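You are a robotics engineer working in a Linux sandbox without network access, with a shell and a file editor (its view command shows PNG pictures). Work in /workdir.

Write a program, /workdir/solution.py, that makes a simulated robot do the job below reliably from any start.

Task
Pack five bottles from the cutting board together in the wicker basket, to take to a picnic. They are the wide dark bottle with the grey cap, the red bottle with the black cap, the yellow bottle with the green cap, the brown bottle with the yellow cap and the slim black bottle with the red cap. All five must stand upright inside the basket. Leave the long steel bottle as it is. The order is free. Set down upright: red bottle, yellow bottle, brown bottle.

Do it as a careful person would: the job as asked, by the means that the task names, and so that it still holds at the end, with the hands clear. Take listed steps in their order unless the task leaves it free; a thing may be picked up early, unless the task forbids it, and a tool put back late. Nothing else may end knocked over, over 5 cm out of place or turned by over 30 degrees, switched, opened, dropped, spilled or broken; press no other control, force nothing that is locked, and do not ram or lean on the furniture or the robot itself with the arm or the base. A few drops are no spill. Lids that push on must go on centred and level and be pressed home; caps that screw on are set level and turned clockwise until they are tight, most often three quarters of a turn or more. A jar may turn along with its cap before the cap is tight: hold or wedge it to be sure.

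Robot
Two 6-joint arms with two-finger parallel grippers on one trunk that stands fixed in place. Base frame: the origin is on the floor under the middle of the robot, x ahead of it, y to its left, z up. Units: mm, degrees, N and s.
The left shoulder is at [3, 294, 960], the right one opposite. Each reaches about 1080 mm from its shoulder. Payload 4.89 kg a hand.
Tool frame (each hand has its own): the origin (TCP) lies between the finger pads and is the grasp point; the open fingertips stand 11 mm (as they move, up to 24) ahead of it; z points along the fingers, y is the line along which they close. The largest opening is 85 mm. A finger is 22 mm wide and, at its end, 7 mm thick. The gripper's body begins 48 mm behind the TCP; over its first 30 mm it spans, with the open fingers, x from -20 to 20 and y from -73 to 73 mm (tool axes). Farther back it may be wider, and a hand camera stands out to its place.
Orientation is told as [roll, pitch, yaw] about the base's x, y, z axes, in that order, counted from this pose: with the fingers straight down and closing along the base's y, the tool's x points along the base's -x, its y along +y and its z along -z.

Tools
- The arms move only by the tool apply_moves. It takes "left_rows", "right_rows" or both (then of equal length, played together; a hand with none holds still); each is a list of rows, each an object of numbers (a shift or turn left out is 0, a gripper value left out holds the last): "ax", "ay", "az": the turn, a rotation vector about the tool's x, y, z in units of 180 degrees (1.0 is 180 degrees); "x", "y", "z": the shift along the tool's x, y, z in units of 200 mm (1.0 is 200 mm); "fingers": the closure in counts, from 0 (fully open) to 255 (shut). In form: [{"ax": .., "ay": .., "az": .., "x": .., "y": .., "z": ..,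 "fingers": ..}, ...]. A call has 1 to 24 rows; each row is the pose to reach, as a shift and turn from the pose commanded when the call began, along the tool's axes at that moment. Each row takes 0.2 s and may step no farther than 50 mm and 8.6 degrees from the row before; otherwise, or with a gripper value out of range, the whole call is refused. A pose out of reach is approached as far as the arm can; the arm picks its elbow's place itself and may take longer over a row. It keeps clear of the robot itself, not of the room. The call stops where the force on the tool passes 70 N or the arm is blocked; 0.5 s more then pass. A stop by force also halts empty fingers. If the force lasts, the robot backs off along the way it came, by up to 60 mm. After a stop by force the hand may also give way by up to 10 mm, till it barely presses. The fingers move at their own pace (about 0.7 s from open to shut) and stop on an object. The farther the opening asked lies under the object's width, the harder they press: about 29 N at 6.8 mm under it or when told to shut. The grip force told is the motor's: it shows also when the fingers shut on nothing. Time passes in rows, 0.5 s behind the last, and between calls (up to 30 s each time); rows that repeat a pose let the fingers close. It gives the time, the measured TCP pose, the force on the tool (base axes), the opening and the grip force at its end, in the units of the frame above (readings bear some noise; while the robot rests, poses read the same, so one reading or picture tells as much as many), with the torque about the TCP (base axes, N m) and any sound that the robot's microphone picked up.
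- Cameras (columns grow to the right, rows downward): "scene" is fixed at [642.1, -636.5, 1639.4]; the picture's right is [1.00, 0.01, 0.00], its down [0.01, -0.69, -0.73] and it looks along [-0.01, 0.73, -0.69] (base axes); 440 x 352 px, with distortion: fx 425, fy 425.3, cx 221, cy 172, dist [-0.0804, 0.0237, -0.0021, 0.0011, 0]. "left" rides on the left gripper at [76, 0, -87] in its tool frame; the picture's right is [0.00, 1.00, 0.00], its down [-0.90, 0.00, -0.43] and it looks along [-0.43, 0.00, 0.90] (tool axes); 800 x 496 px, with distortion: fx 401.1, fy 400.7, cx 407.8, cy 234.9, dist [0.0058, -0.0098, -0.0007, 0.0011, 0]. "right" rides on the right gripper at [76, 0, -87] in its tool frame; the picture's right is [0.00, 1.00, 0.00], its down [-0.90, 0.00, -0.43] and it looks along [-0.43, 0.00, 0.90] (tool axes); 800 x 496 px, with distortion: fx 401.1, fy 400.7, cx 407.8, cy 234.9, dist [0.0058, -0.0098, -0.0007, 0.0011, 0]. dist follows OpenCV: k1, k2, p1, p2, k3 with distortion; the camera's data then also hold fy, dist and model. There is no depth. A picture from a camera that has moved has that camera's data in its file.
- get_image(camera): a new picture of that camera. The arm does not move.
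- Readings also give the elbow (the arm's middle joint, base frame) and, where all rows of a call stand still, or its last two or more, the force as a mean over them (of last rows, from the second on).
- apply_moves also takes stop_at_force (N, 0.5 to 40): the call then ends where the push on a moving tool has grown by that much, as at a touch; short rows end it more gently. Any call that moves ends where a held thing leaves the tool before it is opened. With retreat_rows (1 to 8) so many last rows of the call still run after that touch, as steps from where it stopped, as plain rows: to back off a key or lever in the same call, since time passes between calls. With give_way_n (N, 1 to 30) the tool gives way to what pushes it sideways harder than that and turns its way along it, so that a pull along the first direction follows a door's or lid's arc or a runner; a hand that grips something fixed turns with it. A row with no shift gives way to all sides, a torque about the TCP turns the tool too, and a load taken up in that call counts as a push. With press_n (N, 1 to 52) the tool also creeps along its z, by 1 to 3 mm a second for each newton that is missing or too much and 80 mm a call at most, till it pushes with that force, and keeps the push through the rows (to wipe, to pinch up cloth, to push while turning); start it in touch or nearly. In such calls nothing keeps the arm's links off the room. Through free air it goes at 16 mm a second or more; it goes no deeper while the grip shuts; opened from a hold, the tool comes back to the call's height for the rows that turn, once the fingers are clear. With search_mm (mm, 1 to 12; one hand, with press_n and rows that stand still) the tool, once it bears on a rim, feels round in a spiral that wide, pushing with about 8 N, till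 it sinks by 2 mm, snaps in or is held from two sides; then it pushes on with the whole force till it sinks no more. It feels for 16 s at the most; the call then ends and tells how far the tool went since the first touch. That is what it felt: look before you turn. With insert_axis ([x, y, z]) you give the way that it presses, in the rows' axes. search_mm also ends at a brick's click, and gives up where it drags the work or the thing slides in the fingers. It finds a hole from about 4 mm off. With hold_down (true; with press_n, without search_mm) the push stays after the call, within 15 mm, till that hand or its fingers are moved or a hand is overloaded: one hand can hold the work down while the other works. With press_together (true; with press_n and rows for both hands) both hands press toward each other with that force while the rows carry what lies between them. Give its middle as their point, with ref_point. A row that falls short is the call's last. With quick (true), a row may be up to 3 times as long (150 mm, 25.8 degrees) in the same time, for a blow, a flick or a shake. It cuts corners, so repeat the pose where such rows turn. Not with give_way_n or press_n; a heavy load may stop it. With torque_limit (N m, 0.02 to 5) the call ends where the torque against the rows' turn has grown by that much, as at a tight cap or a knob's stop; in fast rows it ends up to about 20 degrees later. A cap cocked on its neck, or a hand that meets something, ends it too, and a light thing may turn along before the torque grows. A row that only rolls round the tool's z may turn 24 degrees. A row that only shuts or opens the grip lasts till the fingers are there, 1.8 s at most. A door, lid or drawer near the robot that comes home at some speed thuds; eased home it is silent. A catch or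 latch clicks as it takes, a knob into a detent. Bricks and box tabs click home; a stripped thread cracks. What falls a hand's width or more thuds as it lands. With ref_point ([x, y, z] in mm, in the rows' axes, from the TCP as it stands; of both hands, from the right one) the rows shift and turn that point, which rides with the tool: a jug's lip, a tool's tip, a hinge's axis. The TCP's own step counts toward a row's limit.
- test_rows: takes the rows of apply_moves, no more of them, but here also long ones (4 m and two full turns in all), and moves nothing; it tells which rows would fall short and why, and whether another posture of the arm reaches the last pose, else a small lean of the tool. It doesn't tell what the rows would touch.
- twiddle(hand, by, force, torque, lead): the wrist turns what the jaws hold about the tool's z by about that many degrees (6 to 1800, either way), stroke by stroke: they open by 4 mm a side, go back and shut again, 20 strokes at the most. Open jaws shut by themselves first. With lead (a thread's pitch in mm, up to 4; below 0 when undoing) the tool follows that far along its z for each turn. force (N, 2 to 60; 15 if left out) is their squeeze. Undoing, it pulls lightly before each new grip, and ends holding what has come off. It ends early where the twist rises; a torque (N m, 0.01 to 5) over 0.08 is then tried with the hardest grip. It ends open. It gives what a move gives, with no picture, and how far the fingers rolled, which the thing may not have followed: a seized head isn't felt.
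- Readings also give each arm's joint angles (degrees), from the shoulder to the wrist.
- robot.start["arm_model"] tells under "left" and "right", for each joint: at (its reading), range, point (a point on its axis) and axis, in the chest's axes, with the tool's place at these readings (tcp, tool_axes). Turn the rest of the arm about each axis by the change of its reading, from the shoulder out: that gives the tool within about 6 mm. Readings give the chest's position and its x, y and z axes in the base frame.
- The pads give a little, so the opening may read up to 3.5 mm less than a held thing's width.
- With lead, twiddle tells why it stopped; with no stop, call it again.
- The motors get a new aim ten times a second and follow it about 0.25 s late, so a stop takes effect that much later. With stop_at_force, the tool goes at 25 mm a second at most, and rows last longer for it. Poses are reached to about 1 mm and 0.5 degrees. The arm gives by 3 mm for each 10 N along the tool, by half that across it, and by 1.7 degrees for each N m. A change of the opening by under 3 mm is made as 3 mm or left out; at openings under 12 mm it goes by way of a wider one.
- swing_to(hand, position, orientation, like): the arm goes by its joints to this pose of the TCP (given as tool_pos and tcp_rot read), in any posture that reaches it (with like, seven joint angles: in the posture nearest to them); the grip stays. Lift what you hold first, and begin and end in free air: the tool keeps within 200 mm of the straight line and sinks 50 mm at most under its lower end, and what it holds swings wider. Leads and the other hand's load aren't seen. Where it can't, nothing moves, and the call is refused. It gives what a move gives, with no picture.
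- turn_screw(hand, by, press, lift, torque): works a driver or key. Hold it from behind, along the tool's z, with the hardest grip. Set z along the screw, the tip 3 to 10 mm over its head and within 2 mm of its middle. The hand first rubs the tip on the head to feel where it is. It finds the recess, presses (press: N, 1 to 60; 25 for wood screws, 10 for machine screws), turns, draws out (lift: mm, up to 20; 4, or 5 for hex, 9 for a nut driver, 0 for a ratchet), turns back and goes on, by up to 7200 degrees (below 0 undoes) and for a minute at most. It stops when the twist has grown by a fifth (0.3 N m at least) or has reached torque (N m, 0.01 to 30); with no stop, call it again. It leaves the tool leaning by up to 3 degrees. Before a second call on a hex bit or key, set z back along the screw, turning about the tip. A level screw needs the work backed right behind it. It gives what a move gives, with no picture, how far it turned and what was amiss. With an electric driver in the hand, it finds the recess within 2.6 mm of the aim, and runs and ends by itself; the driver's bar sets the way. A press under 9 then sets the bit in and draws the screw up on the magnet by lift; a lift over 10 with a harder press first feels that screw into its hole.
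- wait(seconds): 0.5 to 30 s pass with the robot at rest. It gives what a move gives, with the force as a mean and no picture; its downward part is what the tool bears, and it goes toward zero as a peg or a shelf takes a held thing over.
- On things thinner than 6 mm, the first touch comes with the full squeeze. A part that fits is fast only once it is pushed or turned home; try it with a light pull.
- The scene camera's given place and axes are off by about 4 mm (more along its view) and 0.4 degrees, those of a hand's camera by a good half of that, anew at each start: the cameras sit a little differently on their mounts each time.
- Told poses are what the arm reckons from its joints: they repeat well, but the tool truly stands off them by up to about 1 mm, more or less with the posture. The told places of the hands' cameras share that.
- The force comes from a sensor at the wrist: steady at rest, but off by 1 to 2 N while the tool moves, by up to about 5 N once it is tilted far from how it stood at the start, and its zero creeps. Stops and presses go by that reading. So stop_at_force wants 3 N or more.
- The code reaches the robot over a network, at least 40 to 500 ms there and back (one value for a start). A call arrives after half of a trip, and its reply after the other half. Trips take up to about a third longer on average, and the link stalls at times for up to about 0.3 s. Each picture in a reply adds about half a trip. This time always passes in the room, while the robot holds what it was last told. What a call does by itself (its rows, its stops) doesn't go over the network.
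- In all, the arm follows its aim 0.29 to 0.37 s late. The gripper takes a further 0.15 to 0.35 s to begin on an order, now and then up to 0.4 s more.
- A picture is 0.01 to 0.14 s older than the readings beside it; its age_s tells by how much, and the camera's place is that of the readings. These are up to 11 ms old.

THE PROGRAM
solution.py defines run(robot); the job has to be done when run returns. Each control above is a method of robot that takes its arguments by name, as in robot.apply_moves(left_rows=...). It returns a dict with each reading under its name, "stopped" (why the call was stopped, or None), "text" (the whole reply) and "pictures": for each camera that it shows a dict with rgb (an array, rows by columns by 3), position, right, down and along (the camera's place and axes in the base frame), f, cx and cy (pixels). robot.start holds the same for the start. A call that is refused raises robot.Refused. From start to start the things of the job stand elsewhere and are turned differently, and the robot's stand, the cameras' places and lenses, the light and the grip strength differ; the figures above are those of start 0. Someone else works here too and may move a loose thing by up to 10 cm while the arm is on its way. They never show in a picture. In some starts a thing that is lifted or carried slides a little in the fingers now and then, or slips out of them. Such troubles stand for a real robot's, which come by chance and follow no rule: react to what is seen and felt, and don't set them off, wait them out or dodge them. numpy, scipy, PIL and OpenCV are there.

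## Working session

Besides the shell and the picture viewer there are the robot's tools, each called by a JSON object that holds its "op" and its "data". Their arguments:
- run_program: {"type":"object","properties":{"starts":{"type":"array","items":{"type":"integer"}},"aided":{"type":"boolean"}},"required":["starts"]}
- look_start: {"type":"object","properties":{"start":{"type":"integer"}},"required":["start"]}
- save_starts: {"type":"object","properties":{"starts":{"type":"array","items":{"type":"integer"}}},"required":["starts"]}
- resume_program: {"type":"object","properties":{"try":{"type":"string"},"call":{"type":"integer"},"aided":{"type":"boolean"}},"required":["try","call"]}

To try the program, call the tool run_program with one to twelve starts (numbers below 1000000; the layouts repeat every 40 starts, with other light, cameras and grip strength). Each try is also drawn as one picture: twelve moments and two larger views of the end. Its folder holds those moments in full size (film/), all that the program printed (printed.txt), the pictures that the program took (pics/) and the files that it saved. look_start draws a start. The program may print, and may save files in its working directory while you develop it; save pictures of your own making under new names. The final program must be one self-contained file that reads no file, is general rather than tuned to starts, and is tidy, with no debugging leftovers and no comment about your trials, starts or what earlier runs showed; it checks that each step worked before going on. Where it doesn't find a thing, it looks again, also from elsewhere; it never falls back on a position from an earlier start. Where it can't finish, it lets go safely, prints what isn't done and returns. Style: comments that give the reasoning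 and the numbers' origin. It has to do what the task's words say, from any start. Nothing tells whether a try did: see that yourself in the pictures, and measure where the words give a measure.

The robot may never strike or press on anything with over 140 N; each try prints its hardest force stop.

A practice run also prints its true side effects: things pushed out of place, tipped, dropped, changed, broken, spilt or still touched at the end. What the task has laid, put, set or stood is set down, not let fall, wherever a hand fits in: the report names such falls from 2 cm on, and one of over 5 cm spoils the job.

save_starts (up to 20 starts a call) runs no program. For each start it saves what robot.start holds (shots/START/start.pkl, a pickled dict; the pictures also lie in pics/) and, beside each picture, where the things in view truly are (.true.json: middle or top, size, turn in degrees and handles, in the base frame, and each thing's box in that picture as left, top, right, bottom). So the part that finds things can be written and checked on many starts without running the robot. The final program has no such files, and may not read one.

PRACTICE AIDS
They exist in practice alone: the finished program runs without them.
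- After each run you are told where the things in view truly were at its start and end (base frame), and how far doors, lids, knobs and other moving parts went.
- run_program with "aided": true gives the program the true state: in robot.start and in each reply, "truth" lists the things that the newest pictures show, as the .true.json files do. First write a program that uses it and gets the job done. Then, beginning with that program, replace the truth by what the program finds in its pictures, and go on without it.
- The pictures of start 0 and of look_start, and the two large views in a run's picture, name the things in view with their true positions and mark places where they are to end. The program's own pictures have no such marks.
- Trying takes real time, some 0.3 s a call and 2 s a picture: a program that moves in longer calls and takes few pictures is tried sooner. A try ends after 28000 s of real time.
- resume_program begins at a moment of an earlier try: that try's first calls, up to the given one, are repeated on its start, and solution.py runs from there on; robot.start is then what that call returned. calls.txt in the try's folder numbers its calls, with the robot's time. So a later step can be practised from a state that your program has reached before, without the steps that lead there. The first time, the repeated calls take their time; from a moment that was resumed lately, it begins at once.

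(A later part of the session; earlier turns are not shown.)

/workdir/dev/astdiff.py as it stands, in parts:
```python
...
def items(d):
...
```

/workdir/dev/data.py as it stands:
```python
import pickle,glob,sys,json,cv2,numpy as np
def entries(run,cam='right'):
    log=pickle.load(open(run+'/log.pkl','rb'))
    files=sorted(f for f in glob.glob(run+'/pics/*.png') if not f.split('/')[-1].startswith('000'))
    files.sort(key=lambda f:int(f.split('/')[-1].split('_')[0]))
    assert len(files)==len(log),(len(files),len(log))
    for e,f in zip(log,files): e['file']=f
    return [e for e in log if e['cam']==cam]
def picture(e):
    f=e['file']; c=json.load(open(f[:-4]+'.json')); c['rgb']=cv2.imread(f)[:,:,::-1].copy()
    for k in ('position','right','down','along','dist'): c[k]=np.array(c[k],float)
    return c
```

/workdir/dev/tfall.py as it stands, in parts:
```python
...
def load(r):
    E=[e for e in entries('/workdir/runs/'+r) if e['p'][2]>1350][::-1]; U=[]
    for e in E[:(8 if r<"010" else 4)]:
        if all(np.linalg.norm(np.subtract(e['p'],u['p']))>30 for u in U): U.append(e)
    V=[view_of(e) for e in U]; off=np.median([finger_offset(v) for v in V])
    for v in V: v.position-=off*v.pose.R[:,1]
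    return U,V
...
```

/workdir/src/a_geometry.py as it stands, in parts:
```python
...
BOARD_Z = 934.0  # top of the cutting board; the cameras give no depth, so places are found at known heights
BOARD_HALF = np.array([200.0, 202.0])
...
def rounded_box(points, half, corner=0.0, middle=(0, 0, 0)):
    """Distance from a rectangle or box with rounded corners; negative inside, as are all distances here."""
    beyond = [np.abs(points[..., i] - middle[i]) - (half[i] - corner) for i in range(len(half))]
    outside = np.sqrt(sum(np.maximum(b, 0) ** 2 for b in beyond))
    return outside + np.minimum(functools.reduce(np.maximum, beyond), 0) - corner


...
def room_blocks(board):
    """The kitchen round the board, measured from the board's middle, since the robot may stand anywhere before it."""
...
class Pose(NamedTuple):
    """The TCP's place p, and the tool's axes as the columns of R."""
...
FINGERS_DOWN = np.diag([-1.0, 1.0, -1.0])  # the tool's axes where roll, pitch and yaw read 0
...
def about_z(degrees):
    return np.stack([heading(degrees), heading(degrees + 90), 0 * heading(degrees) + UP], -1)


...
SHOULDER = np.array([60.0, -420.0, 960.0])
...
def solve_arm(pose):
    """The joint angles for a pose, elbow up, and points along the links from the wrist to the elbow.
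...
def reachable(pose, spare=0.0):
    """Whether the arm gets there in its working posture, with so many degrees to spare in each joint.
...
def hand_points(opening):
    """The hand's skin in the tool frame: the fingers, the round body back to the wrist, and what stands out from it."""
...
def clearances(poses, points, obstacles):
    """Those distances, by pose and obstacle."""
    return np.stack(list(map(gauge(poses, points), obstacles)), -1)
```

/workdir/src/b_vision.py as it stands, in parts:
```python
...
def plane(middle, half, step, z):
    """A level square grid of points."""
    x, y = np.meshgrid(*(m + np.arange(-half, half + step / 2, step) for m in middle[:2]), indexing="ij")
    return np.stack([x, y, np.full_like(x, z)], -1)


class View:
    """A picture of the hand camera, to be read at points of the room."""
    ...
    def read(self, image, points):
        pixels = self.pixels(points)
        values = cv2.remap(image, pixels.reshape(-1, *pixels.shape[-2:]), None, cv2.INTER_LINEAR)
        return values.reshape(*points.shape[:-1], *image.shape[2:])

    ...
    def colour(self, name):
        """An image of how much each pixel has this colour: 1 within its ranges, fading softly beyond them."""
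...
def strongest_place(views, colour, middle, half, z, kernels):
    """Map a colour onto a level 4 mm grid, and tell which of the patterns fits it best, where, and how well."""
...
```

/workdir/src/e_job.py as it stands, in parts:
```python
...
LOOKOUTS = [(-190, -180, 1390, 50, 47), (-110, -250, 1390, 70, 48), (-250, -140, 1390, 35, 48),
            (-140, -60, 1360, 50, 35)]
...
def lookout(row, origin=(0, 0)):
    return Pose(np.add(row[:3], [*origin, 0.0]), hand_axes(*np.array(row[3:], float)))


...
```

View /workdir/dev/m0.png

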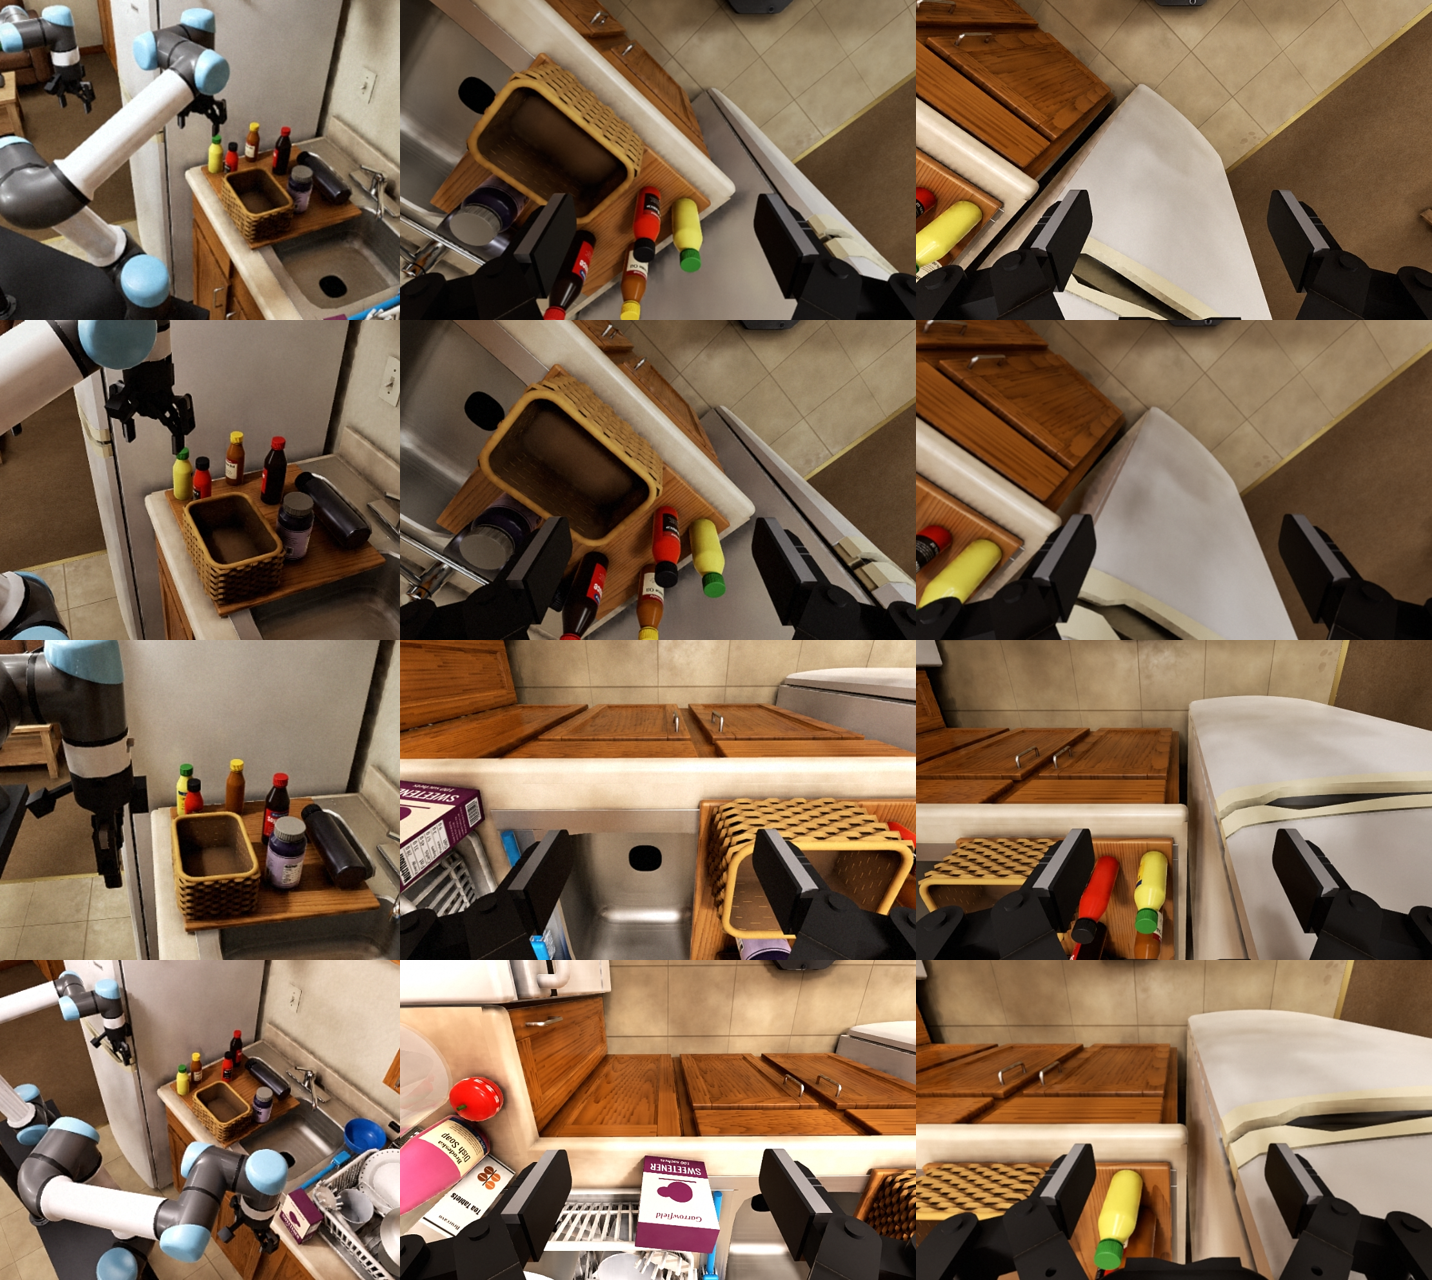

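```bash
cd /workdir && cp -r src dev/src_v5 && cat dev/common.py | head -40; cat dev/tplan.py; cat dev/spy.py; python - <<'EOF'
import pickle, numpy as np
st=pickle.load(open('shots/26/start.pkl','rb'))
print(st['arm_model']['right']); print(st['right_joint angles'], st['left_joint angles'], st['chest position'], st['chest axes'])
print({k:(v if k!='rgb' else v.shape) for k,v in st['pictures']['scene'].items()})
for s in list(range(30))+[66,106,146]:
    st=pickle.load(open(f'shots/{s}/start.pkl','rb')); p=st['pictures']['scene']
    print(s, p['rgb'].shape, round(p['f']), p.get('model'), np.round(p.get('dist',0),2), st['right_joint angles'])
EOF
```

```text
import sys; sys.path.insert(0,'/workdir/dev')
from data import *; from mont import mont
for f in ('a_geometry','b_vision'): exec(open(f'/workdir/src/{f}.py').read())
NAMES={'greens bottle':GREENS,'soy sauce bottle':SOY,'lemon juice bottle':LEMON,'sesame oil bottle':SESAME,'hot sauce bottle':HOT}
RUNS=['/workdir/runs/003_start0']+[f'/workdir/runs/004_start{i}' for i in range(1,13)]
def pose_of(e): return Pose(np.array(e['p']),Rotation.from_euler('xyz',e['o'],degrees=True).as_matrix()@FINGERS_DOWN)
def view_of(e):
    c=picture(e); v=View(c,pose_of(e),min(e['w'],85.)); v.rgb=c['rgb']; return v
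def true_bottles(e):
    out={}
    for t in e['truth']:
        if t['name'] in NAMES and 'centre' in t:
            k=NAMES[t['name']]; out[k]=(Bottle(k,np.array(t['centre'])+UP*(k.height-(143 if k is GREENS else k.height)/2),UP),t['tilt'])
    return out
def true_basket(e):
    t=e['known']['woven basket']; return Basket(np.array(t['centre'][:2]),t['yaw']%180)
def true_board(e): return np.array(e['known']['freezer door']['centre'][:2])+[335,-552]
def draw(v,im,pts,col=(0,255,255),r=1):
    for p in v.pixels(np.reshape(pts,(-1,3))): cv2.circle(im,(int(round(p[0]*16)),int(round(p[1]*16))),r*16,col,-1,cv2.LINE_AA,4)
import sys,time,json,glob
for f in sorted(glob.glob('/workdir/src/*.py')): exec(open(f).read())
from multiprocessing import Pool
NAMES={'greens bottle':GREENS,'soy sauce bottle':SOY,'lemon juice bottle':LEMON,'sesame oil bottle':SESAME,'hot sauce bottle':HOT}
def angles(R): return int(round(np.degrees(np.arctan2(-R[0,1],R[1,1])))),int(round(np.degrees(np.arctan2(R[2,0],-R[2,2]))))
def layout(i):
    T={}
    for f in glob.glob(f'/workdir/shots/{i%20}/pics/*.true.json'):
        t=json.load(open(f)); t=t if isinstance(t,list) else t['things']
        for x in t:
            if 'centre' in x or x['name'] not in T: T[x['name']]=x
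    if 'woven basket' not in T: return layout(i+1)
    b=T['woven basket']; basket=Basket(np.array(b.get('centre',b.get('top'))[:2]),b['yaw']%180)
    board=np.array(T['freezer door']['centre'][:2])+[330,-552] if 'freezer door' in T else np.round((basket.middle+[125,82]-[805,-8])/50)*50+[805,-8]
    if i<20 and all(n in T for n in NAMES): return board,basket,{k:Bottle.standing(k,T[n]['centre'],BOARD_Z) for n,k in NAMES.items()}
    r=np.random.default_rng(i); B={}
    for k in KINDS:
        while 1:
            b=Bottle.standing(k,board+r.uniform([-175,-175],[150,178]),BOARD_Z); l=b.top[:2]-board
            if (l[0]<110-k.radius or l[1]>110+k.radius) and -basket.depth_inside(b.top)>k.radius+22 and all(np.linalg.norm((b.top-o.top)[:2])>k.radius+o.kind.radius+18 for o in B.values()): B[k]=b; break
    return board,basket,B
def do(i):
    j=Job.__new__(Job); j.failed_grasps=[]; j.board,j.basket,j.bottles=layout(i); j.room=room_blocks(j.board); out=f'{i}: '; t0=time.time()
    for n in range(5):
        try: s=j.choose_step()
        except Setback as e: out+=f' FAIL {e} {[b.top[:2].round() for b in j.bottles.values() if not j.is_packed(b)]}'; break
        b=j.bottles[s.bottle.kind]; g=cap_grasp(b,s.pick_axes); h=j.hover_over(g); L=lookout(LOOKOUTS[0],j.board)
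        r1=free_route(L,h,85.3,j.obstacles()); del j.bottles[s.bottle.kind]; ob=j.obstacles()
        r2=free_route(h,g,pick_opening(s.bottle.kind),ob)
        t=Bottle.standing(s.bottle.kind,j.basket.world(s.places[s.bottle.kind]),BASKET_FLOOR_Z); d=cap_grasp(t,s.drop_axes); held=g.relative(b)
        r3=carry_route(g,holding(held,d.R,t.top,BOARD_Z+OVER_RIM),held,j.board,j.basket,ob)
        F=np.array([p.carry(held).foot for p in [g,*r3.poses]]); harm=sum(np.linalg.norm(q-p)*fall_harm(np.linspace(p,q,30),s.bottle.kind,j.board,j.basket,j.bottles.values()).mean() for p,q in zip(F,F[1:]))
        c1=clearances(g,hand_points(pick_opening(s.bottle.kind)),ob).min(); c2=clearances(d,hand_points(release_opening(s.bottle.kind)),ob).min()
        j.bottles[s.bottle.kind]=t; r4=free_route(d.shifted(85*UP),L,85.3,j.obstacles())
        out+=f"{s.bottle.kind.name[:3]} t{angles(g.R)[1]} c{c1:.0f}/{c2:.0f} {'-'.join(f'{z-BOARD_Z:.0f}' for z in F[1:,2])} H{harm/1000:.1f}{'' if r1 and r2 and r4 else ' NOROUTE'}| "
    return out+f'{time.time()-t0:.0f}s'
if __name__=='__main__':
    with Pool(2) as p:
        for o in p.imap(do,range(int(sys.argv[1]),int(sys.argv[2]))): print(o,flush=True)


# ---------------- development wrapper: logs calls and the truth, the job itself never sees the truth
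import pickle,time,traceback
NAMES={'greens bottle':GREENS,'soy sauce bottle':SOY,'lemon juice bottle':LEMON,'sesame oil bottle':SESAME,'hot sauce bottle':HOT}
LOG=open('dev.log','w',buffering=1)
def dlog(*a): print(*a,file=LOG)
np.set_printoptions(precision=1,suppress=True,linewidth=200)
class Spy:
    def __init__(s,robot):
        s.r=robot; s.start=robot.start; s.Refused=robot.Refused; s.n=0; s.T={}; s.last=robot.start; s.log=[]; s.eat(robot.start)
    def eat(s,r):
        tr=r.get('truth') or []
        if isinstance(tr,dict): tr=tr.get('things',sum([v if isinstance(v,list) else v.get('things',[]) for v in tr.values() if isinstance(v,(list,dict))],[]))
        for t in tr:
            if 'centre' in t:
                o=s.T.get(t['name'])
                if o and 'cap' not in t['name'] and (np.linalg.norm(np.subtract(o['centre'],t['centre']))>1.5 or o.get('tilt')!=t.get('tilt')): dlog('      truth',t['name'],o['centre'],'->',t['centre'],'tilt',t.get('tilt'),'yaw',t.get('yaw'))
                s.T[t['name']]=t
        return tr
    def __getattr__(s,k):
        f=getattr(s.r,k)
        def g(**a):
            r=f(**a); s.n+=1
            if 'right_tool_pos' in r:
                s.last=r; dlog(f"    [{s.n}] {k} t={r['clock']} p={r['right_tool_pos']} o={r['right_tcp_rot']} w={r['right_width']} F={r['right_wrist_force']} T={r['right_ft_torque']}",(r['stopped'] or '')[:110],[l for l in r['text'].split('\n') if 'sound' in l or 'heard' in l] or '')
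            tr=s.eat(r)
            if k=='get_image':
                dlog(f'    [{s.n}] picture {len(s.log)}')
                s.log.append(dict(n=s.n,cam=a['camera'],truth=tr,known=dict(s.T),p=s.last['right_tool_pos'],o=s.last['right_tcp_rot'],w=s.last['right_width'])); pickle.dump(s.log,open('log.pkl','wb'))
            return r
        return g
def true_xy(job,k):
    t=job.robot.T.get([n for n in NAMES if NAMES[n] is k][0]); return np.array(t['centre'][:2]) if t else np.zeros(2)
def true_c(job,k):
    t=job.robot.T.get([n for n in NAMES if NAMES[n] is k][0]); return np.array(t['centre']) if t else np.zeros(3)
def wrap(name,before=None,after=None):
    f=getattr(Job,name)
    def g(self,*a,**k):
        dlog('>',name,before(self,*a) if before else '')
        try: r=f(self,*a,**k)
        except Exception as e: dlog('!',name,repr(e)); raise
        if after: dlog('<',name,after(self,r))
        return r
    setattr(Job,name,g)
def angles(R): return int(round(np.degrees(np.arctan2(-R[0,1],R[1,1])))),int(round(np.degrees(np.arctan2(R[2,0],-R[2,2]))))
def bask_err(j):
    t=j.robot.T.get('woven basket'); return (j.basket.middle-t['centre'][:2],round((j.basket.yaw-t['yaw']+90)%180-90,1)) if t else None
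wrap('survey',after=lambda j,r:f"views {len(j.views)} off {np.median(j.offsets):.2f} board {j.board} basket err {bask_err(j)} "+' '.join(f'{k.name.split()[0]}{b.middle-true_c(j,k)}'+(f' lean {b.lean:.0f} axis {b.axis*100}' if b.fallen else '') for k,b in j.bottles.items()))
wrap('choose_step',after=lambda j,s:s and f'{s.bottle.kind.name} cost {s.cost:.3f} pick {angles(s.pick.axes)} drop {angles(s.drop.axes)} at {s.places[s.bottle.kind]}')
wrap('pick',after=lambda j,r:f'err {(j.hand.pose.carry(j.held).middle-true_c(j,j.held.kind))@j.hand.pose.R} w {j.hand.width}')
wrap('choose_rescue',after=lambda j,s:s and f'{s.bottle.kind.name} cost {s.cost:.2f} depth {s.pick.depth:.0f}/{s.pick.ahead} slant {angles(s.pick.axes)[1]} target {s.target.middle} {s.target.axis*100}')
_sa=Job.sight_again
def sight_again(j,v,b,reach):
    r=_sa(j,v,b,reach)
    if b.fallen: dlog('      refit',b.kind.name,r and (r.middle-true_c(j,b.kind),round(r.lean),r.axis*100))
    return r
Job.sight_again=sight_again
wrap('lower',before=lambda j,g:f'aim {g.carry(j.held).foot} local {j.basket.local(g.carry(j.held).foot)} basket err {bask_err(j)} held err {j.hand.pose.carry(j.held).top[:2]-true_xy(j,j.held.kind)}',after=lambda j,r:f'{r} foot {j.hand.pose.carry(j.held).foot}')
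wrap('put_back')
_rb=refit_basket
def refit_basket(v,b,trust=0.):
    r=_rb(v,b,trust); dlog(f'      rim score {r[1]:.2f} seen {r[2]:.2f}'); return r
_s=confirm
def confirm(v,b,o=(),reach=12):
    r=_s(v,b,o,reach); f=sight(v,b,reach); dlog(f'      confirm {b.kind.name} {bool(r) if r is not None else None} cap {f.cap:.2f} body {f.body:.2f} seen {f.seen:.2f} dist {np.linalg.norm(v.position-b.top):.0f}'); return r
_run=run
def run(robot):
    try: _run(Spy(robot))
    except Exception: print(traceback.format_exc()[-900:])
_ch=Job.check_hold
def check_hold(j):
    b=j.held and j.hand.pose.carry(j.held)
    try: _ch(j)
    except Setback: print(f'  slip call {j.robot.n} h {b.lowest-BOARD_Z:.0f} depth {j.basket.depth_inside(b.middle):.0f} r {b.kind.radius}'); raise
Job.check_hold=check_hold
_gr=Job.get_ready
def get_ready(j):
    _gr(j)
    if j.robot.start["clock"]>1: j.set_down=set(KINDS)-set(LOOSE); j.setbacks.append("resumed")
LOOSE=[]
Job.get_ready=get_ready
_sl=slide_in_hand
def slide_in_hand(v,b):
    r=_sl(v,b); t=JOB[0].robot.T.get([n for n in NAMES if NAMES[n] is b.kind][0])
    if t: dlog(f"      slide {b.kind.name} est {r:.1f} true {b.middle[2]-t['centre'][2]-2*(b.kind is GREENS):.1f} h {b.lowest-BOARD_Z:.0f}")
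    return r
JOB=[]
_in=Job.__init__
def __init__(j,r): _in(j,r); JOB.append(j)
Job.__init__=__init__
{'at': [-27.44, -25.48, 0.0, 90.46, 64.99, 90.0, -27.46], 'range': [[-170.0, 170.0], [-95.0, 112.0], [0.0, 0.0], [2.0, 164.0], [-66.0, 273.0], [-170.0, 170.0], [-175.0, 175.0]], 'point': [[60.0, -420.0, 0.0], [123.6, -297.5, 0.0], [123.6, -297.5, 0.0], [-99.0, -329.5, 383.7], [216.2, -493.2, 549.5], [274.7, -380.5, 549.5], [363.5, -426.6, 449.5]], 'axis': [[0.0, 0.0, 1.0], [0.4608, 0.8875, 0.0], [0.0, 0.0, 0.0], [0.4608, 0.8875, 0.0], [-0.4608, -0.8875, 0.0], [-0.8875, 0.4608, -0.0002], [0.0002, 0.0, -1.0]], 'slides': [False, False, False, False, False, False, False], 'tcp': [363.5, -426.6, 307.4], 'tool_axes': [[-1.0, -0.0003, -0.0002], [-0.0003, 1.0, 0.0], [0.0002, 0.0, -1.0]]}
[-27.4, -25.5, 0.0, 90.5, 65.0, 90.0, -27.5] [37.8, 4.7, 0.0, 73.9, 78.6, 90.0, 37.8] [-0.1, -0.0, 960.0] [[1.0, 0.0002, 0.0], [-0.0002, 1.0, 0.0], [0.0, 0.0, 1.0]]
{'position': array([-438.7, -780.9, 1836.3]), 'right': array([ 0.4049, -0.9144,  0.    ]), 'down': array([-0.5497, -0.2434, -0.7991]), 'along': array([ 0.7307,  0.3236, -0.6011]), 'f': 442.2, 'cx': 221.0, 'cy': 172.0, 'fy': 442.4, 'dist': array([-0.0804,  0.0237, -0.0021,  0.0011,  0.    ]), 'model': 'radial', 'age_s': 0.106, 'rgb': (352, 440, 3)}
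0 (352, 440, 3) 425 radial [-0.08  0.02 -0.    0.    0.  ] [12.0, -9.0, 0.0, 80.2, 71.2, 90.1, 11.9]
1 (352, 440, 3) 423 radial [-0.08  0.02 -0.    0.    0.  ] [11.8, 2.4, 0.0, 81.2, 83.6, 90.0, 11.8]
2 (352, 440, 3) 442 radial [-0.08  0.02 -0.    0.    0.  ] [3.2, -5.3, 0.0, 82.9, 77.7, 90.0, 3.2]
3 (352, 440, 3) 442 radial [-0.08  0.02 -0.    0.    0.  ] [-53.3, -19.3, 0.0, 98.3, 79.0, 90.0, -53.3]
4 (352, 440, 3) 440 radial [-0.08  0.02 -0.    0.    0.  ] [9.8, 0.6, 0.0, 80.7, 81.3, 90.0, 9.8]
5 (352, 440, 3) 426 radial [-0.08  0.02 -0.    0.    0.  ] [18.9, -2.8, 0.0, 79.9, 77.0, 90.0, 19.0]
6 (352, 440, 3) 431 radial [-0.08  0.02 -0.    0.    0.  ] [11.1, 1.8, 0.0, 81.7, 83.4, 90.0, 11.2]
7 (352, 440, 3) 414 radial [-0.08  0.02 -0.    0.    0.  ] [5.9, -2.5, 0.0, 79.6, 77.1, 90.0, 5.9]
8 (352, 440, 3) 411 radial [-0.08  0.02 -0.    0.    0.  ] [12.3, -9.5, 0.0, 83.3, 73.8, 90.0, 12.3]
9 (352, 440, 3) 394 radial [-0.08  0.02 -0.    0.    0.  ] [24.8, -9.8, 0.0, 80.5, 70.8, 90.0, 24.8]
10 (352, 440, 3) 442 radial [-0.08  0.02 -0.    0.    0.  ] [-50.5, -17.9, 0.0, 88.2, 70.3, 90.0, -50.5]
11 (352, 440, 3) 442 radial [-0.08  0.02 -0.    0.    0.  ] [-49.7, -17.7, 0.0, 86.7, 69.1, 90.0, -49.7]
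12 (352, 440, 3) 442 radial [-0.08  0.02 -0.    0.    0.  ] [-58.3, -18.4, 0.0, 88.1, 69.8, 90.0, -58.3]
13 (352, 440, 3) 405 radial [-0.08  0.02 -0.    0.    0.  ] [11.5, 2.1, 0.0, 81.5, 83.7, 90.0, 11.6]
14 (352, 440, 3) 442 radial [-0.08  0.02 -0.    0.    0.  ] [13.1, 3.4, 0.0, 83.4, 86.8, 90.0, 13.0]
15 (352, 440, 3) 437 radial [-0.08  0.02 -0.    0.    0.  ] [8.5, -0.5, 0.0, 79.8, 79.3, 90.0, 8.4]
16 (352, 440, 3) 442 radial [-0.08  0.02 -0.    0.    0.  ] [10.6, 1.0, 0.0, 84.4, 85.4, 90.0, 10.6]
17 (352, 440, 3) 442 radial [-0.08  0.02 -0.    0.    0.  ] [-50.2, -19.5, 0.0, 94.3, 74.7, 90.0, -50.2]
18 (352, 440, 3) 442 radial [-0.08  0.02 -0.    0.    0.  ] [0.8, -6.3, 0.0, 79.3, 72.9, 90.0, 0.8]
19 (352, 440, 3) 436 radial [-0.08  0.02 -0.    0.    0.  ] [13.7, -8.2, 0.0, 83.4, 75.2, 90.0, 13.7]
20 (352, 440, 3) 442 radial [-0.08  0.02 -0.    0.    0.  ] [6.2, -2.9, 0.0, 83.4, 80.5, 90.0, 6.2]
21 (352, 440, 3) 442 radial [-0.08  0.02 -0.    0.    0.  ] [5.0, 2.0, 0.0, 79.0, 80.9, 90.0, 5.0]
22 (352, 440, 3) 416 radial [-0.08  0.02 -0.    0.    0.  ] [13.8, -8.5, 0.0, 85.2, 76.9, 90.0, 13.8]
23 (352, 440, 3) 367 radial [-0.08  0.02 -0.    0.    0.  ] [26.1, -8.1, 0.0, 78.7, 70.7, 90.0, 26.1]
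24 (352, 440, 3) 396 radial [-0.08  0.02 -0.    0.    0.  ] [12.0, 2.5, 0.0, 82.1, 84.5, 90.0, 12.0]
25 (352, 440, 3) 442 radial [-0.08  0.02 -0.    0.    0.  ] [-3.4, 0.3, 0.0, 85.3, 85.6, 90.0, -3.3]
26 (352, 440, 3) 442 radial [-0.08  0.02 -0.    0.    0.  ] [-27.4, -25.5, 0.0, 90.5, 65.0, 90.0, -27.5]
27 (352, 440, 3) 412 radial [-0.08  0.02 -0.    0.    0.  ] [-54.0, -19.0, 0.0, 91.1, 72.0, 90.0, -54.1]
28 (352, 440, 3) 398 radial [-0.08  0.02 -0.    0.    0.  ] [23.7, 1.3, 0.0, 84.4, 85.7, 89.9, 23.4]
29 (352, 440, 3) 442 radial [-0.08  0.02 -0.    0.    0.  ] [20.9, -1.8, 0.0, 85.9, 84.2, 90.0, 20.9]
66 (352, 440, 3) 442 radial [-0.08  0.02 -0.    0.    0.  ] [-32.0, -24.4, 0.0, 92.9, 68.5, 90.0, -32.0]
106 (352, 440, 3) 442 radial [-0.08  0.02 -0.    0.    0.  ] [-36.9, -15.8, 0.0, 97.8, 82.0, 90.0, -36.9]
146 (352, 440, 3) 441 radial [-0.08  0.02 -0.    0.    0.  ] [-29.0, -10.3, 0.0, 94.4, 84.1, 90.0, -29.0]
```

```bash
cd /workdir && cat > dev/startview.py <<'EOF'
import sys,pickle,json,glob
for f in ('a_geometry','b_vision'): exec(open(f'/workdir/src/{f}.py').read())
def load(s):
    st=pickle.load(open(f'/workdir/shots/{s}/start.pkl','rb'))
    T={}
    for f in glob.glob(f'/workdir/shots/{s}/pics/*.true.json'):
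        for x in json.load(open(f))['things']:
            if 'centre' in x or x['name'] not in T: T[x['name']]=x
    return st,T
def truth(T):
    if 'freezer door' not in T and 'woven basket' not in T: return None
    if 'woven basket' in T:
        b=T['woven basket']; yaw=b['yaw']+90; c=np.array(b.get('centre',b.get('top'))[:2]); off=[125,82]
    else: yaw=0.; c=np.array(T['freezer door']['centre'][:2]); off=[330,-552]
    return c+about_z(np.array(yaw))[:2,:2]@off,yaw
def hp(st,side):
    return Pose(np.array(st[f'{side}_tool_pos']),Rotation.from_euler('xyz',st[f'{side}_tcp_rot'],degrees=True).as_matrix()@FINGERS_DOWN)
EOF
python - <<'EOF'
exec(open('dev/startview.py').read())
tiles=[]
for s in (0,3,10,11,12,17,27,26,66,106,146,1,2,25,5,19):
    st,T=load(s); t=truth(T) or (np.array([805.,-8]),0)
    v=View(st['pictures']['scene'],hp(st,'right'),85.)
    P=plane(t[0],400,4.0,BOARD_Z)[::-1,::-1]
    rgb=np.clip(v.read(np.exp(v.tones)-0.06,P),0,1); w=v.read(v.colour('wood'),P)
    im=np.hstack([rgb,np.repeat(w[...,None],3,2)]); im=(im*255).astype(np.uint8).copy()
    c=np.array([[-1,-1],[1,-1],[1,1],[-1,1]])*BOARD_HALF@about_z(np.array(t[1]))[:2,:2].T
    px=(100-c[:,::-1]/4).astype(np.int32)
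    cv2.polylines(im,[px+[201,0]],True,(0,255,0)); cv2.putText(im,str(s),(3,14),0,0.5,(0,255,255))
    tiles.append(im)
M=np.vstack([np.hstack(tiles[i:i+4]) for i in range(0,16,4)])
cv2.imwrite('dev/m0.png',M[...,::-1])
EOF
```

```text
(no output)
```

View /workdir/dev/m0.png

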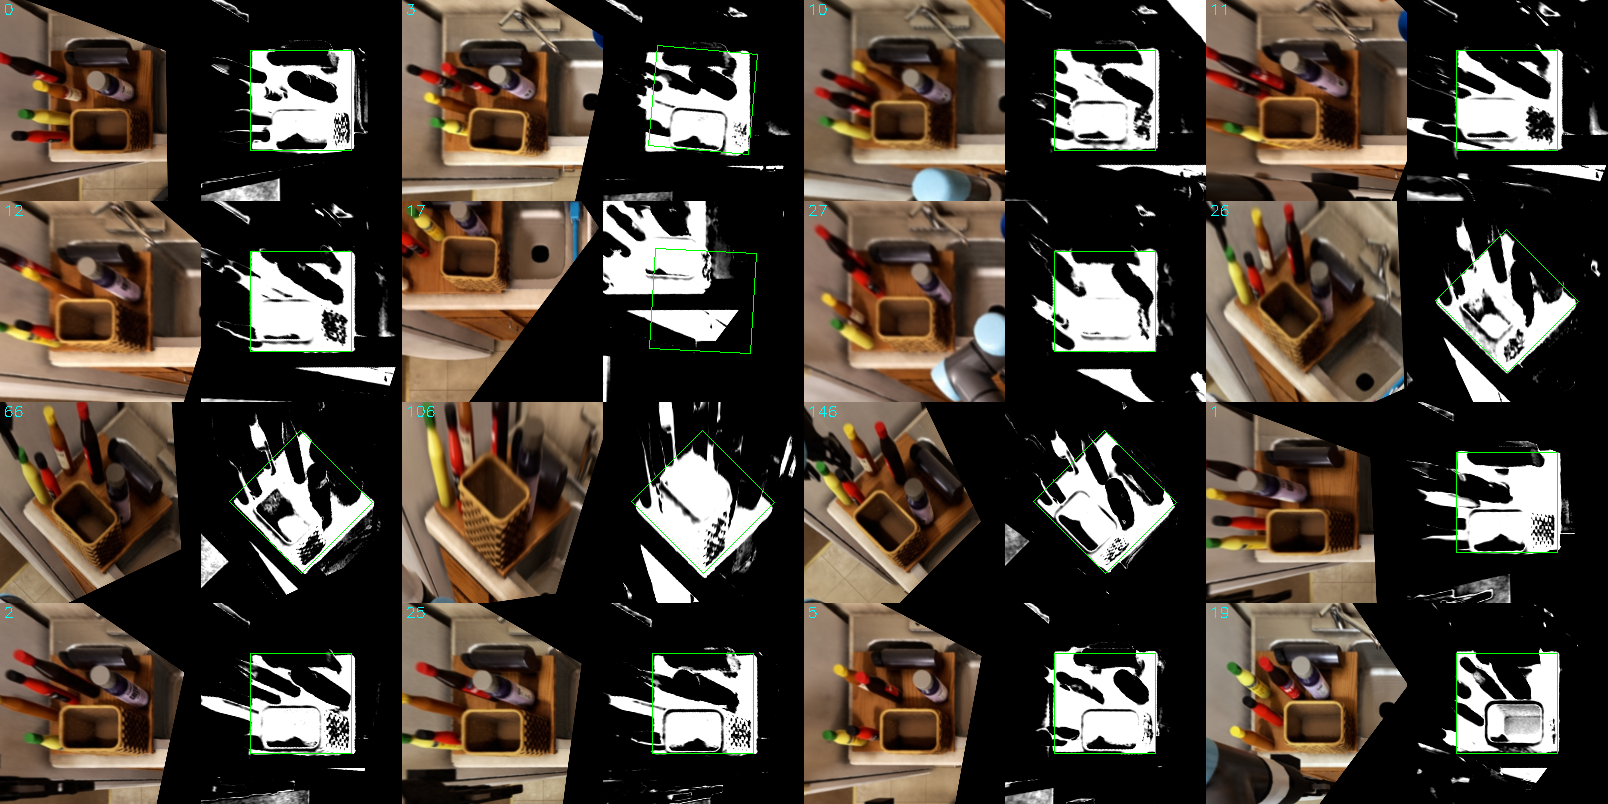

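```bash
cd /workdir && cat > dev/tboard.py <<'EOF'
exec(open('/workdir/dev/startview.py').read())
import time
def truth(T):
    if 'freezer door' in T:
        d=T['freezer door']; c=np.array(d['centre'][:2]); p=np.array(d['pivot'][:2]); yaw=np.degrees(np.arctan2(*(c-p)[::-1]))-90
        return c+about_z(np.array(yaw))[:2,:2]@[335,-552],yaw
def fb(views,middle=(600,-200),half=700):
    yaws, cells = np.arange(-45.0, 45), plane([0, 0], 330, 4.0, 0)
    kernels=[]
    for yaw in yaws:
        beyond = rounded_box((cells@about_z(yaw))[...,:2], BOARD_HALF)
        k = np.where(np.abs(beyond) < 30, -np.sign(beyond), 0.0); kernels.append(k/np.abs(k).sum())
    w,b,s=strongest_place(views,'wood',middle,half,BOARD_Z,kernels)
    bearing=np.degrees(np.arctan2(b[1],b[0]))
    return b,bearing+(yaws[w]-bearing+45)%90-45,s
for s in list(range(30))+[66,106,146]:
    st,T=load(s); t=truth(T); out=f'{s}: '
    V={c:View(st['pictures'][c],hp(st,'right' if c=='scene' else c),85.3) for c in ('scene','right','left')}
    for cams in (['scene'],['scene','right'],['scene','right','left'],['right']):
        t0=time.time(); b,y,sc=fb([V[c] for c in cams])
        out+=(f'{np.round(b-t[0])} {y-t[1]:.0f}' if t else f'abs {b} {y:.0f}')+f' s{sc:.2f} | '
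    print(out,f'{time.time()-t0:.1f}s',flush=True)
EOF
python dev/tboard.py
```

```text
0: [-10.  -6.] 0 s0.24 | [-6.  2.] 0 s0.24 | [-6.  2.] 0 s0.20 | [-6.  2.] 0 s0.27 |  0.6s
1: [-6. -8.] 0 s0.21 | [-2.  0.] 0 s0.21 | [-6.  0.] 0 s0.20 | [-2.  4.] 0 s0.24 |  0.7s
2: [-10. -12.] 0 s0.24 | [-6. -8.] 0 s0.21 | [-10.  -8.] 0 s0.19 | [-2. -4.] 0 s0.19 |  0.7s
3: [-6.  0.] 0 s0.26 | [-10.  -4.] 0 s0.13 | [-10.   0.] 0 s0.14 | [-482. -616.] -90 s0.17 |  0.6s
4: [-6. -4.] 0 s0.26 | [-2. -4.] 0 s0.26 | [-6. -4.] 0 s0.21 | [-2. -4.] 0 s0.27 |  0.6s
5: [2. 2.] 0 s0.24 | [-6.  2.] 0 s0.23 | [-6.  2.] 0 s0.18 | [-6.  2.] 0 s0.23 |  0.6s
6: [-2. -2.] 0 s0.29 | [-2. -2.] 0 s0.24 | [-6.  2.] 0 s0.21 | [-2. -2.] 0 s0.20 |  0.6s
7: [-2.  2.] 0 s0.17 | [-2.  2.] 0 s0.22 | [-6.  2.] 0 s0.19 | [-2.  2.] 0 s0.28 |  0.6s
8: [18. -2.] 0 s0.21 | [-6. -2.] 0 s0.20 | [-14.  -2.] 0 s0.18 | [-6. -2.] 0 s0.23 |  0.6s
9: [-10.   8.] 0 s0.20 | [-10.   4.] 0 s0.19 | [-10.   4.] 0 s0.18 | [-10.   4.] 0 s0.17 |  0.6s
10: [  2. -10.] 0 s0.28 | [ 2. -6.] 0 s0.16 | [-2. -6.] 0 s0.16 | [-478. -618.] -90 s0.19 |  0.6s
11: [ -2. -14.] 0 s0.28 | [ -2. -14.] 0 s0.16 | [ -6. -14.] 0 s0.15 | [-478. -626.] -90 s0.18 |  0.6s
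12: [-4. -6.] 0 s0.32 | [-4. -6.] 0 s0.18 | [-8.  2.] 0 s0.15 | [-484. -618.] -90 s0.15 |  0.6s
13: [-2. -6.] 0 s0.23 | [-2. -6.] 0 s0.20 | [-6.  2.] 0 s0.16 | [-2.  2.] 0 s0.20 |  0.6s
14: [ -6. -24.] 0 s0.26 | [ -6. -16.] 0 s0.18 | [-10.   0.] 0 s0.17 | [-6.  4.] 0 s0.20 |  0.6s
15: [  2. -12.] 0 s0.21 | [ 2. -8.] 0 s0.20 | [-2.  0.] 0 s0.17 | [-2.  4.] 0 s0.22 |  0.6s
16: [ -6. -20.] 0 s0.27 | [ -2. -16.] 0 s0.22 | [-6. -8.] 0 s0.19 | [-2. -4.] 0 s0.21 |  0.5s
17: [-8. -6.] 0 s0.30 | [ -8. -10.] 0 s0.15 | [-12.  -2.] 0 s0.15 | [-492. -618.] -90 s0.16 |  0.6s
18: [-6. -6.] 0 s0.22 | [-6. -6.] 0 s0.25 | [-6. -2.] 0 s0.21 | [-6. -2.] 0 s0.28 |  0.6s
19: [6. 0.] 0 s0.27 | [-2.  0.] 0 s0.26 | [-2.  0.] 0 s0.22 | [-6.  0.] 0 s0.26 |  0.6s
20: [ 2. -2.] 0 s0.25 | [-2. -2.] 0 s0.24 | [-6. -2.] 0 s0.20 | [-6. -6.] 0 s0.26 |  0.6s
21: [ -2. -16.] 0 s0.24 | [  2. -12.] 0 s0.21 | [-2. -4.] 0 s0.16 | [2. 0.] 0 s0.23 |  0.6s
22: [-10.  -6.] 0 s0.21 | [-10.  -2.] 0 s0.20 | [-10.  -2.] 0 s0.18 | [-10.  -2.] 0 s0.20 |  0.6s
23: [-4. -2.] 0 s0.28 | [-8. -2.] 0 s0.23 | [-12.   2.] 0 s0.21 | [-8. -2.] 0 s0.18 |  0.7s
24: [14. -8.] 0 s0.25 | [ 6. -4.] 0 s0.19 | [ 2. -4.] 0 s0.17 | [-2.  0.] 0 s0.20 |  0.6s
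25: [ -8. -10.] 0 s0.26 | [-8. -6.] 0 s0.20 | [-8. -2.] 0 s0.18 | [-8. -2.] 0 s0.16 |  0.6s
26: [-15.   5.] 0 s0.29 | [-11.   5.] 0 s0.25 | [-7.  9.] 0 s0.18 | [1. 5.] 0 s0.23 |  0.6s
27: [-2. -4.] 0 s0.27 | [-2. -4.] 0 s0.15 | [-10.  -4.] 0 s0.14 | [-482. -624.] -90 s0.18 |  0.6s
28: [10. -6.] 0 s0.23 | [ 2. -6.] 0 s0.17 | [-6. -2.] 0 s0.15 | [-6.  2.] 0 s0.18 |  0.6s
29: [ 6. -6.] 0 s0.26 | [-2. -2.] 0 s0.21 | [-6. -2.] 0 s0.18 | [-6.  2.] 0 s0.21 |  0.6s
66: [-7. -7.] 0 s0.28 | [-7. -3.] 0 s0.25 | [-7. -3.] 0 s0.17 | [1. 1.] -1 s0.25 |  0.7s
106: [-23.   1.] 0 s0.30 | [-19.   5.] 2 s0.21 | [-19.   5.] 0 s0.15 | [-11.   5.] 3 s0.19 |  0.6s
146: [-7. -7.] 0 s0.22 | [-3. -3.] 0 s0.18 | [-7.  1.] 0 s0.12 | [1. 5.] -2 s0.14 |  0.6s
```

```bash
cd /workdir && cat > dev/tlook.py <<'EOF'
import glob
for f in sorted(glob.glob('/workdir/src/*.py')): exec(open(f).read())
np.set_printoptions(precision=0,suppress=True,linewidth=200)
for yaw in (-15,0,15,30,45,60):
  for o in ((-810,-42),(-810,58),(-860,8)):
    sh=np.array(o)+about_z(np.array(float(yaw)))[:2,:2]@[60,-420]; board=SHOULDER[:2]-sh
    out=f'yaw {yaw} sh {sh}: '
    for row in LOOKOUTS:
        L=lookout(row,board); j=solve_arm(L)[0]
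        out+=f"{'ok' if reachable(L,3) else 'NO'} {j[[0,1,3,4,5,6]]} c{clearances(L,hand_points(85.3),room_blocks(board)).min():.0f}| "
    print(out)
EOF
python dev/tlook.py
```

```text
yaw -15 sh [-861. -463.]: ok [  1.  15.  57. 107.  57. 142.] c338| NO [ -8.  40.  12.  65.  43. 108.] c300| ok [ 10.   6.  69. 121.  72. 163.] c336| NO [ 14.  41.  13.  84.  70. 149.] c262| 
yaw -15 sh [-861. -363.]: ok [ -9.  12.  59.  99.  51. 131.] c338| NO [-16.  45.   0.  49.  42.  96.] c287| ok [ -2.   1.  74. 117.  64. 153.] c336| ok [  6.  30.  32.  88.  66. 141.] c262| 
yaw -15 sh [-911. -413.]: ok [ -3.  21.  48. 101.  54. 137.] c338| NO [-11.  48.   0.  58.  43. 103.] c289| ok [  4.  10.  65. 118.  67. 158.] c336| NO [  9.  49.   0.  76.  68. 145.] c262| 
yaw 0 sh [-750. -462.]: ok [  2.  -1.  74. 109.  57. 142.] c338| ok [ -9.  15.  51.  78.  43. 106.] c305| ok [ 13.  -8.  83. 121.  74. 165.] c336| ok [ 17.  18.  50.  99.  72. 152.] c262| 
yaw 0 sh [-750. -362.]: ok [-11.  -4.  76.  98.  50. 129.] c338| ok [-19.  16.  46.  64.  42.  92.] c305| ok [ -2. -14.  87. 115.  63. 153.] c336| ok [  7.  11.  58.  97.  67. 142.] c262| 
yaw 0 sh [-800. -412.]: ok [ -4.   4.  69. 104.  54. 136.] c338| ok [-13.  24.  37.  69.  42. 100.] c305| ok [  5.  -5.  80. 119.  68. 159.] c336| ok [ 11.  22.  44.  95.  69. 146.] c262| 
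yaw 15 sh [-643. -432.]: ok [ -3. -16.  87. 103.  54. 138.] c338| ok [-15.  -1.  67.  72.  42.  98.] c305| ok [ 12. -22.  93. 117.  73. 164.] c336| ok [ 17.   2.  70. 102.  72. 152.] c262| 
yaw 15 sh [-643. -332.]: ok [-20. -19.  85.  86.  46. 118.] c338| ok [-27.   2.  61.  55.  42.  80.] c305| ok [-11. -30.  95. 103.  58. 145.] c336| ok [  4.  -5.  75.  97.  66. 140.] c262| 
yaw 15 sh [-693. -382.]: ok [-10. -12.  82.  98.  51. 130.] c338| ok [-19.   7.  58.  66.  42.  92.] c305| ok [  1. -20.  92. 114.  65. 156.] c336| ok [ 10.   5.  66.  99.  68. 145.] c262| 
yaw 30 sh [-548. -376.]: ok [-18. -31.  91.  82.  47. 120.] c338| ok [-27. -12.  73.  53.  43.  79.] c305| ok [ -1. -39.  99. 103.  64. 154.] c336| ok [ 13. -13.  83.  99.  70. 148.] c262| 
yaw 30 sh [-548. -276.]: ok [-42. -30.  84.  52.  43.  87.] c338| ok [-40.  -6.  65.  37.  46.  61.] c305| ok [-48. -45.  90.  52.  42. 100.] c336| ok [ -4. -19.  85.  88.  62. 131.] c262| 
yaw 30 sh [-598. -326.]: ok [-25. -25.  87.  77.  45. 111.] c338| ok [-30.  -4.  65.  50.  43.  75.] c305| ok [-16. -36.  97.  96.  55. 141.] c336| ok [  4. -11.  80.  95.  66. 140.] c262| 
yaw 45 sh [-471. -297.]: ok [-59. -37.  79.  23.  46.  63.] c338| ok [-47. -16.  70.  28.  48.  53.] c305| ok [-54. -50.  86.  37.  42.  92.] c336| ok [ -1. -28.  90.  86.  64. 135.] c262| 
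yaw 45 sh [-471. -197.]: ok [-76. -29.  74.  13.  54.  43.] c233| ok [-58.  -7.  62.  20.  54.  41.] c305| NO [-122.  -40.   71.  -15.   73.   15.] c168| ok [-26. -31.  87.  65.  56. 107.] c262| 
yaw 45 sh [-521. -247.]: ok [-54. -30.  80.  36.  45.  70.] c338| ok [-46.  -7.  64.  31.  48.  53.] c305| ok [-88. -43.  75.   0.  52.  45.] c204| ok [-11. -24.  87.  82.  60. 124.] c262| 
yaw 60 sh [-416. -200.]: NO [-102.  -33.   71.   -5.   70.   20.] c177| ok [-66. -12.  65.  14.  59.  33.] c305| NO [-156.  -39.   70.  -17.   98.   -8.] c275| ok [-35. -38.  87.  53.  55.  97.] c262| 
yaw 60 sh [-416. -100.]: ok [-96. -22.  69.   5.  66.  25.] c143| ok [-72.  -2.  55.  12.  63.  28.] c292| NO [-151.  -35.   71.  -12.   94.   -4.] c181| ok [-62. -34.  80.  32.  58.  64.] c154| 
yaw 60 sh [-466. -150.]: ok [-81. -25.  72.  12.  56.  38.] c201| ok [-62.  -3.  58.  18.  56.  37.] c305| NO [-144.  -39.   70.  -17.   89.    1.] c191| ok [-38. -31.  85.  55.  55.  92.] c262| 
```

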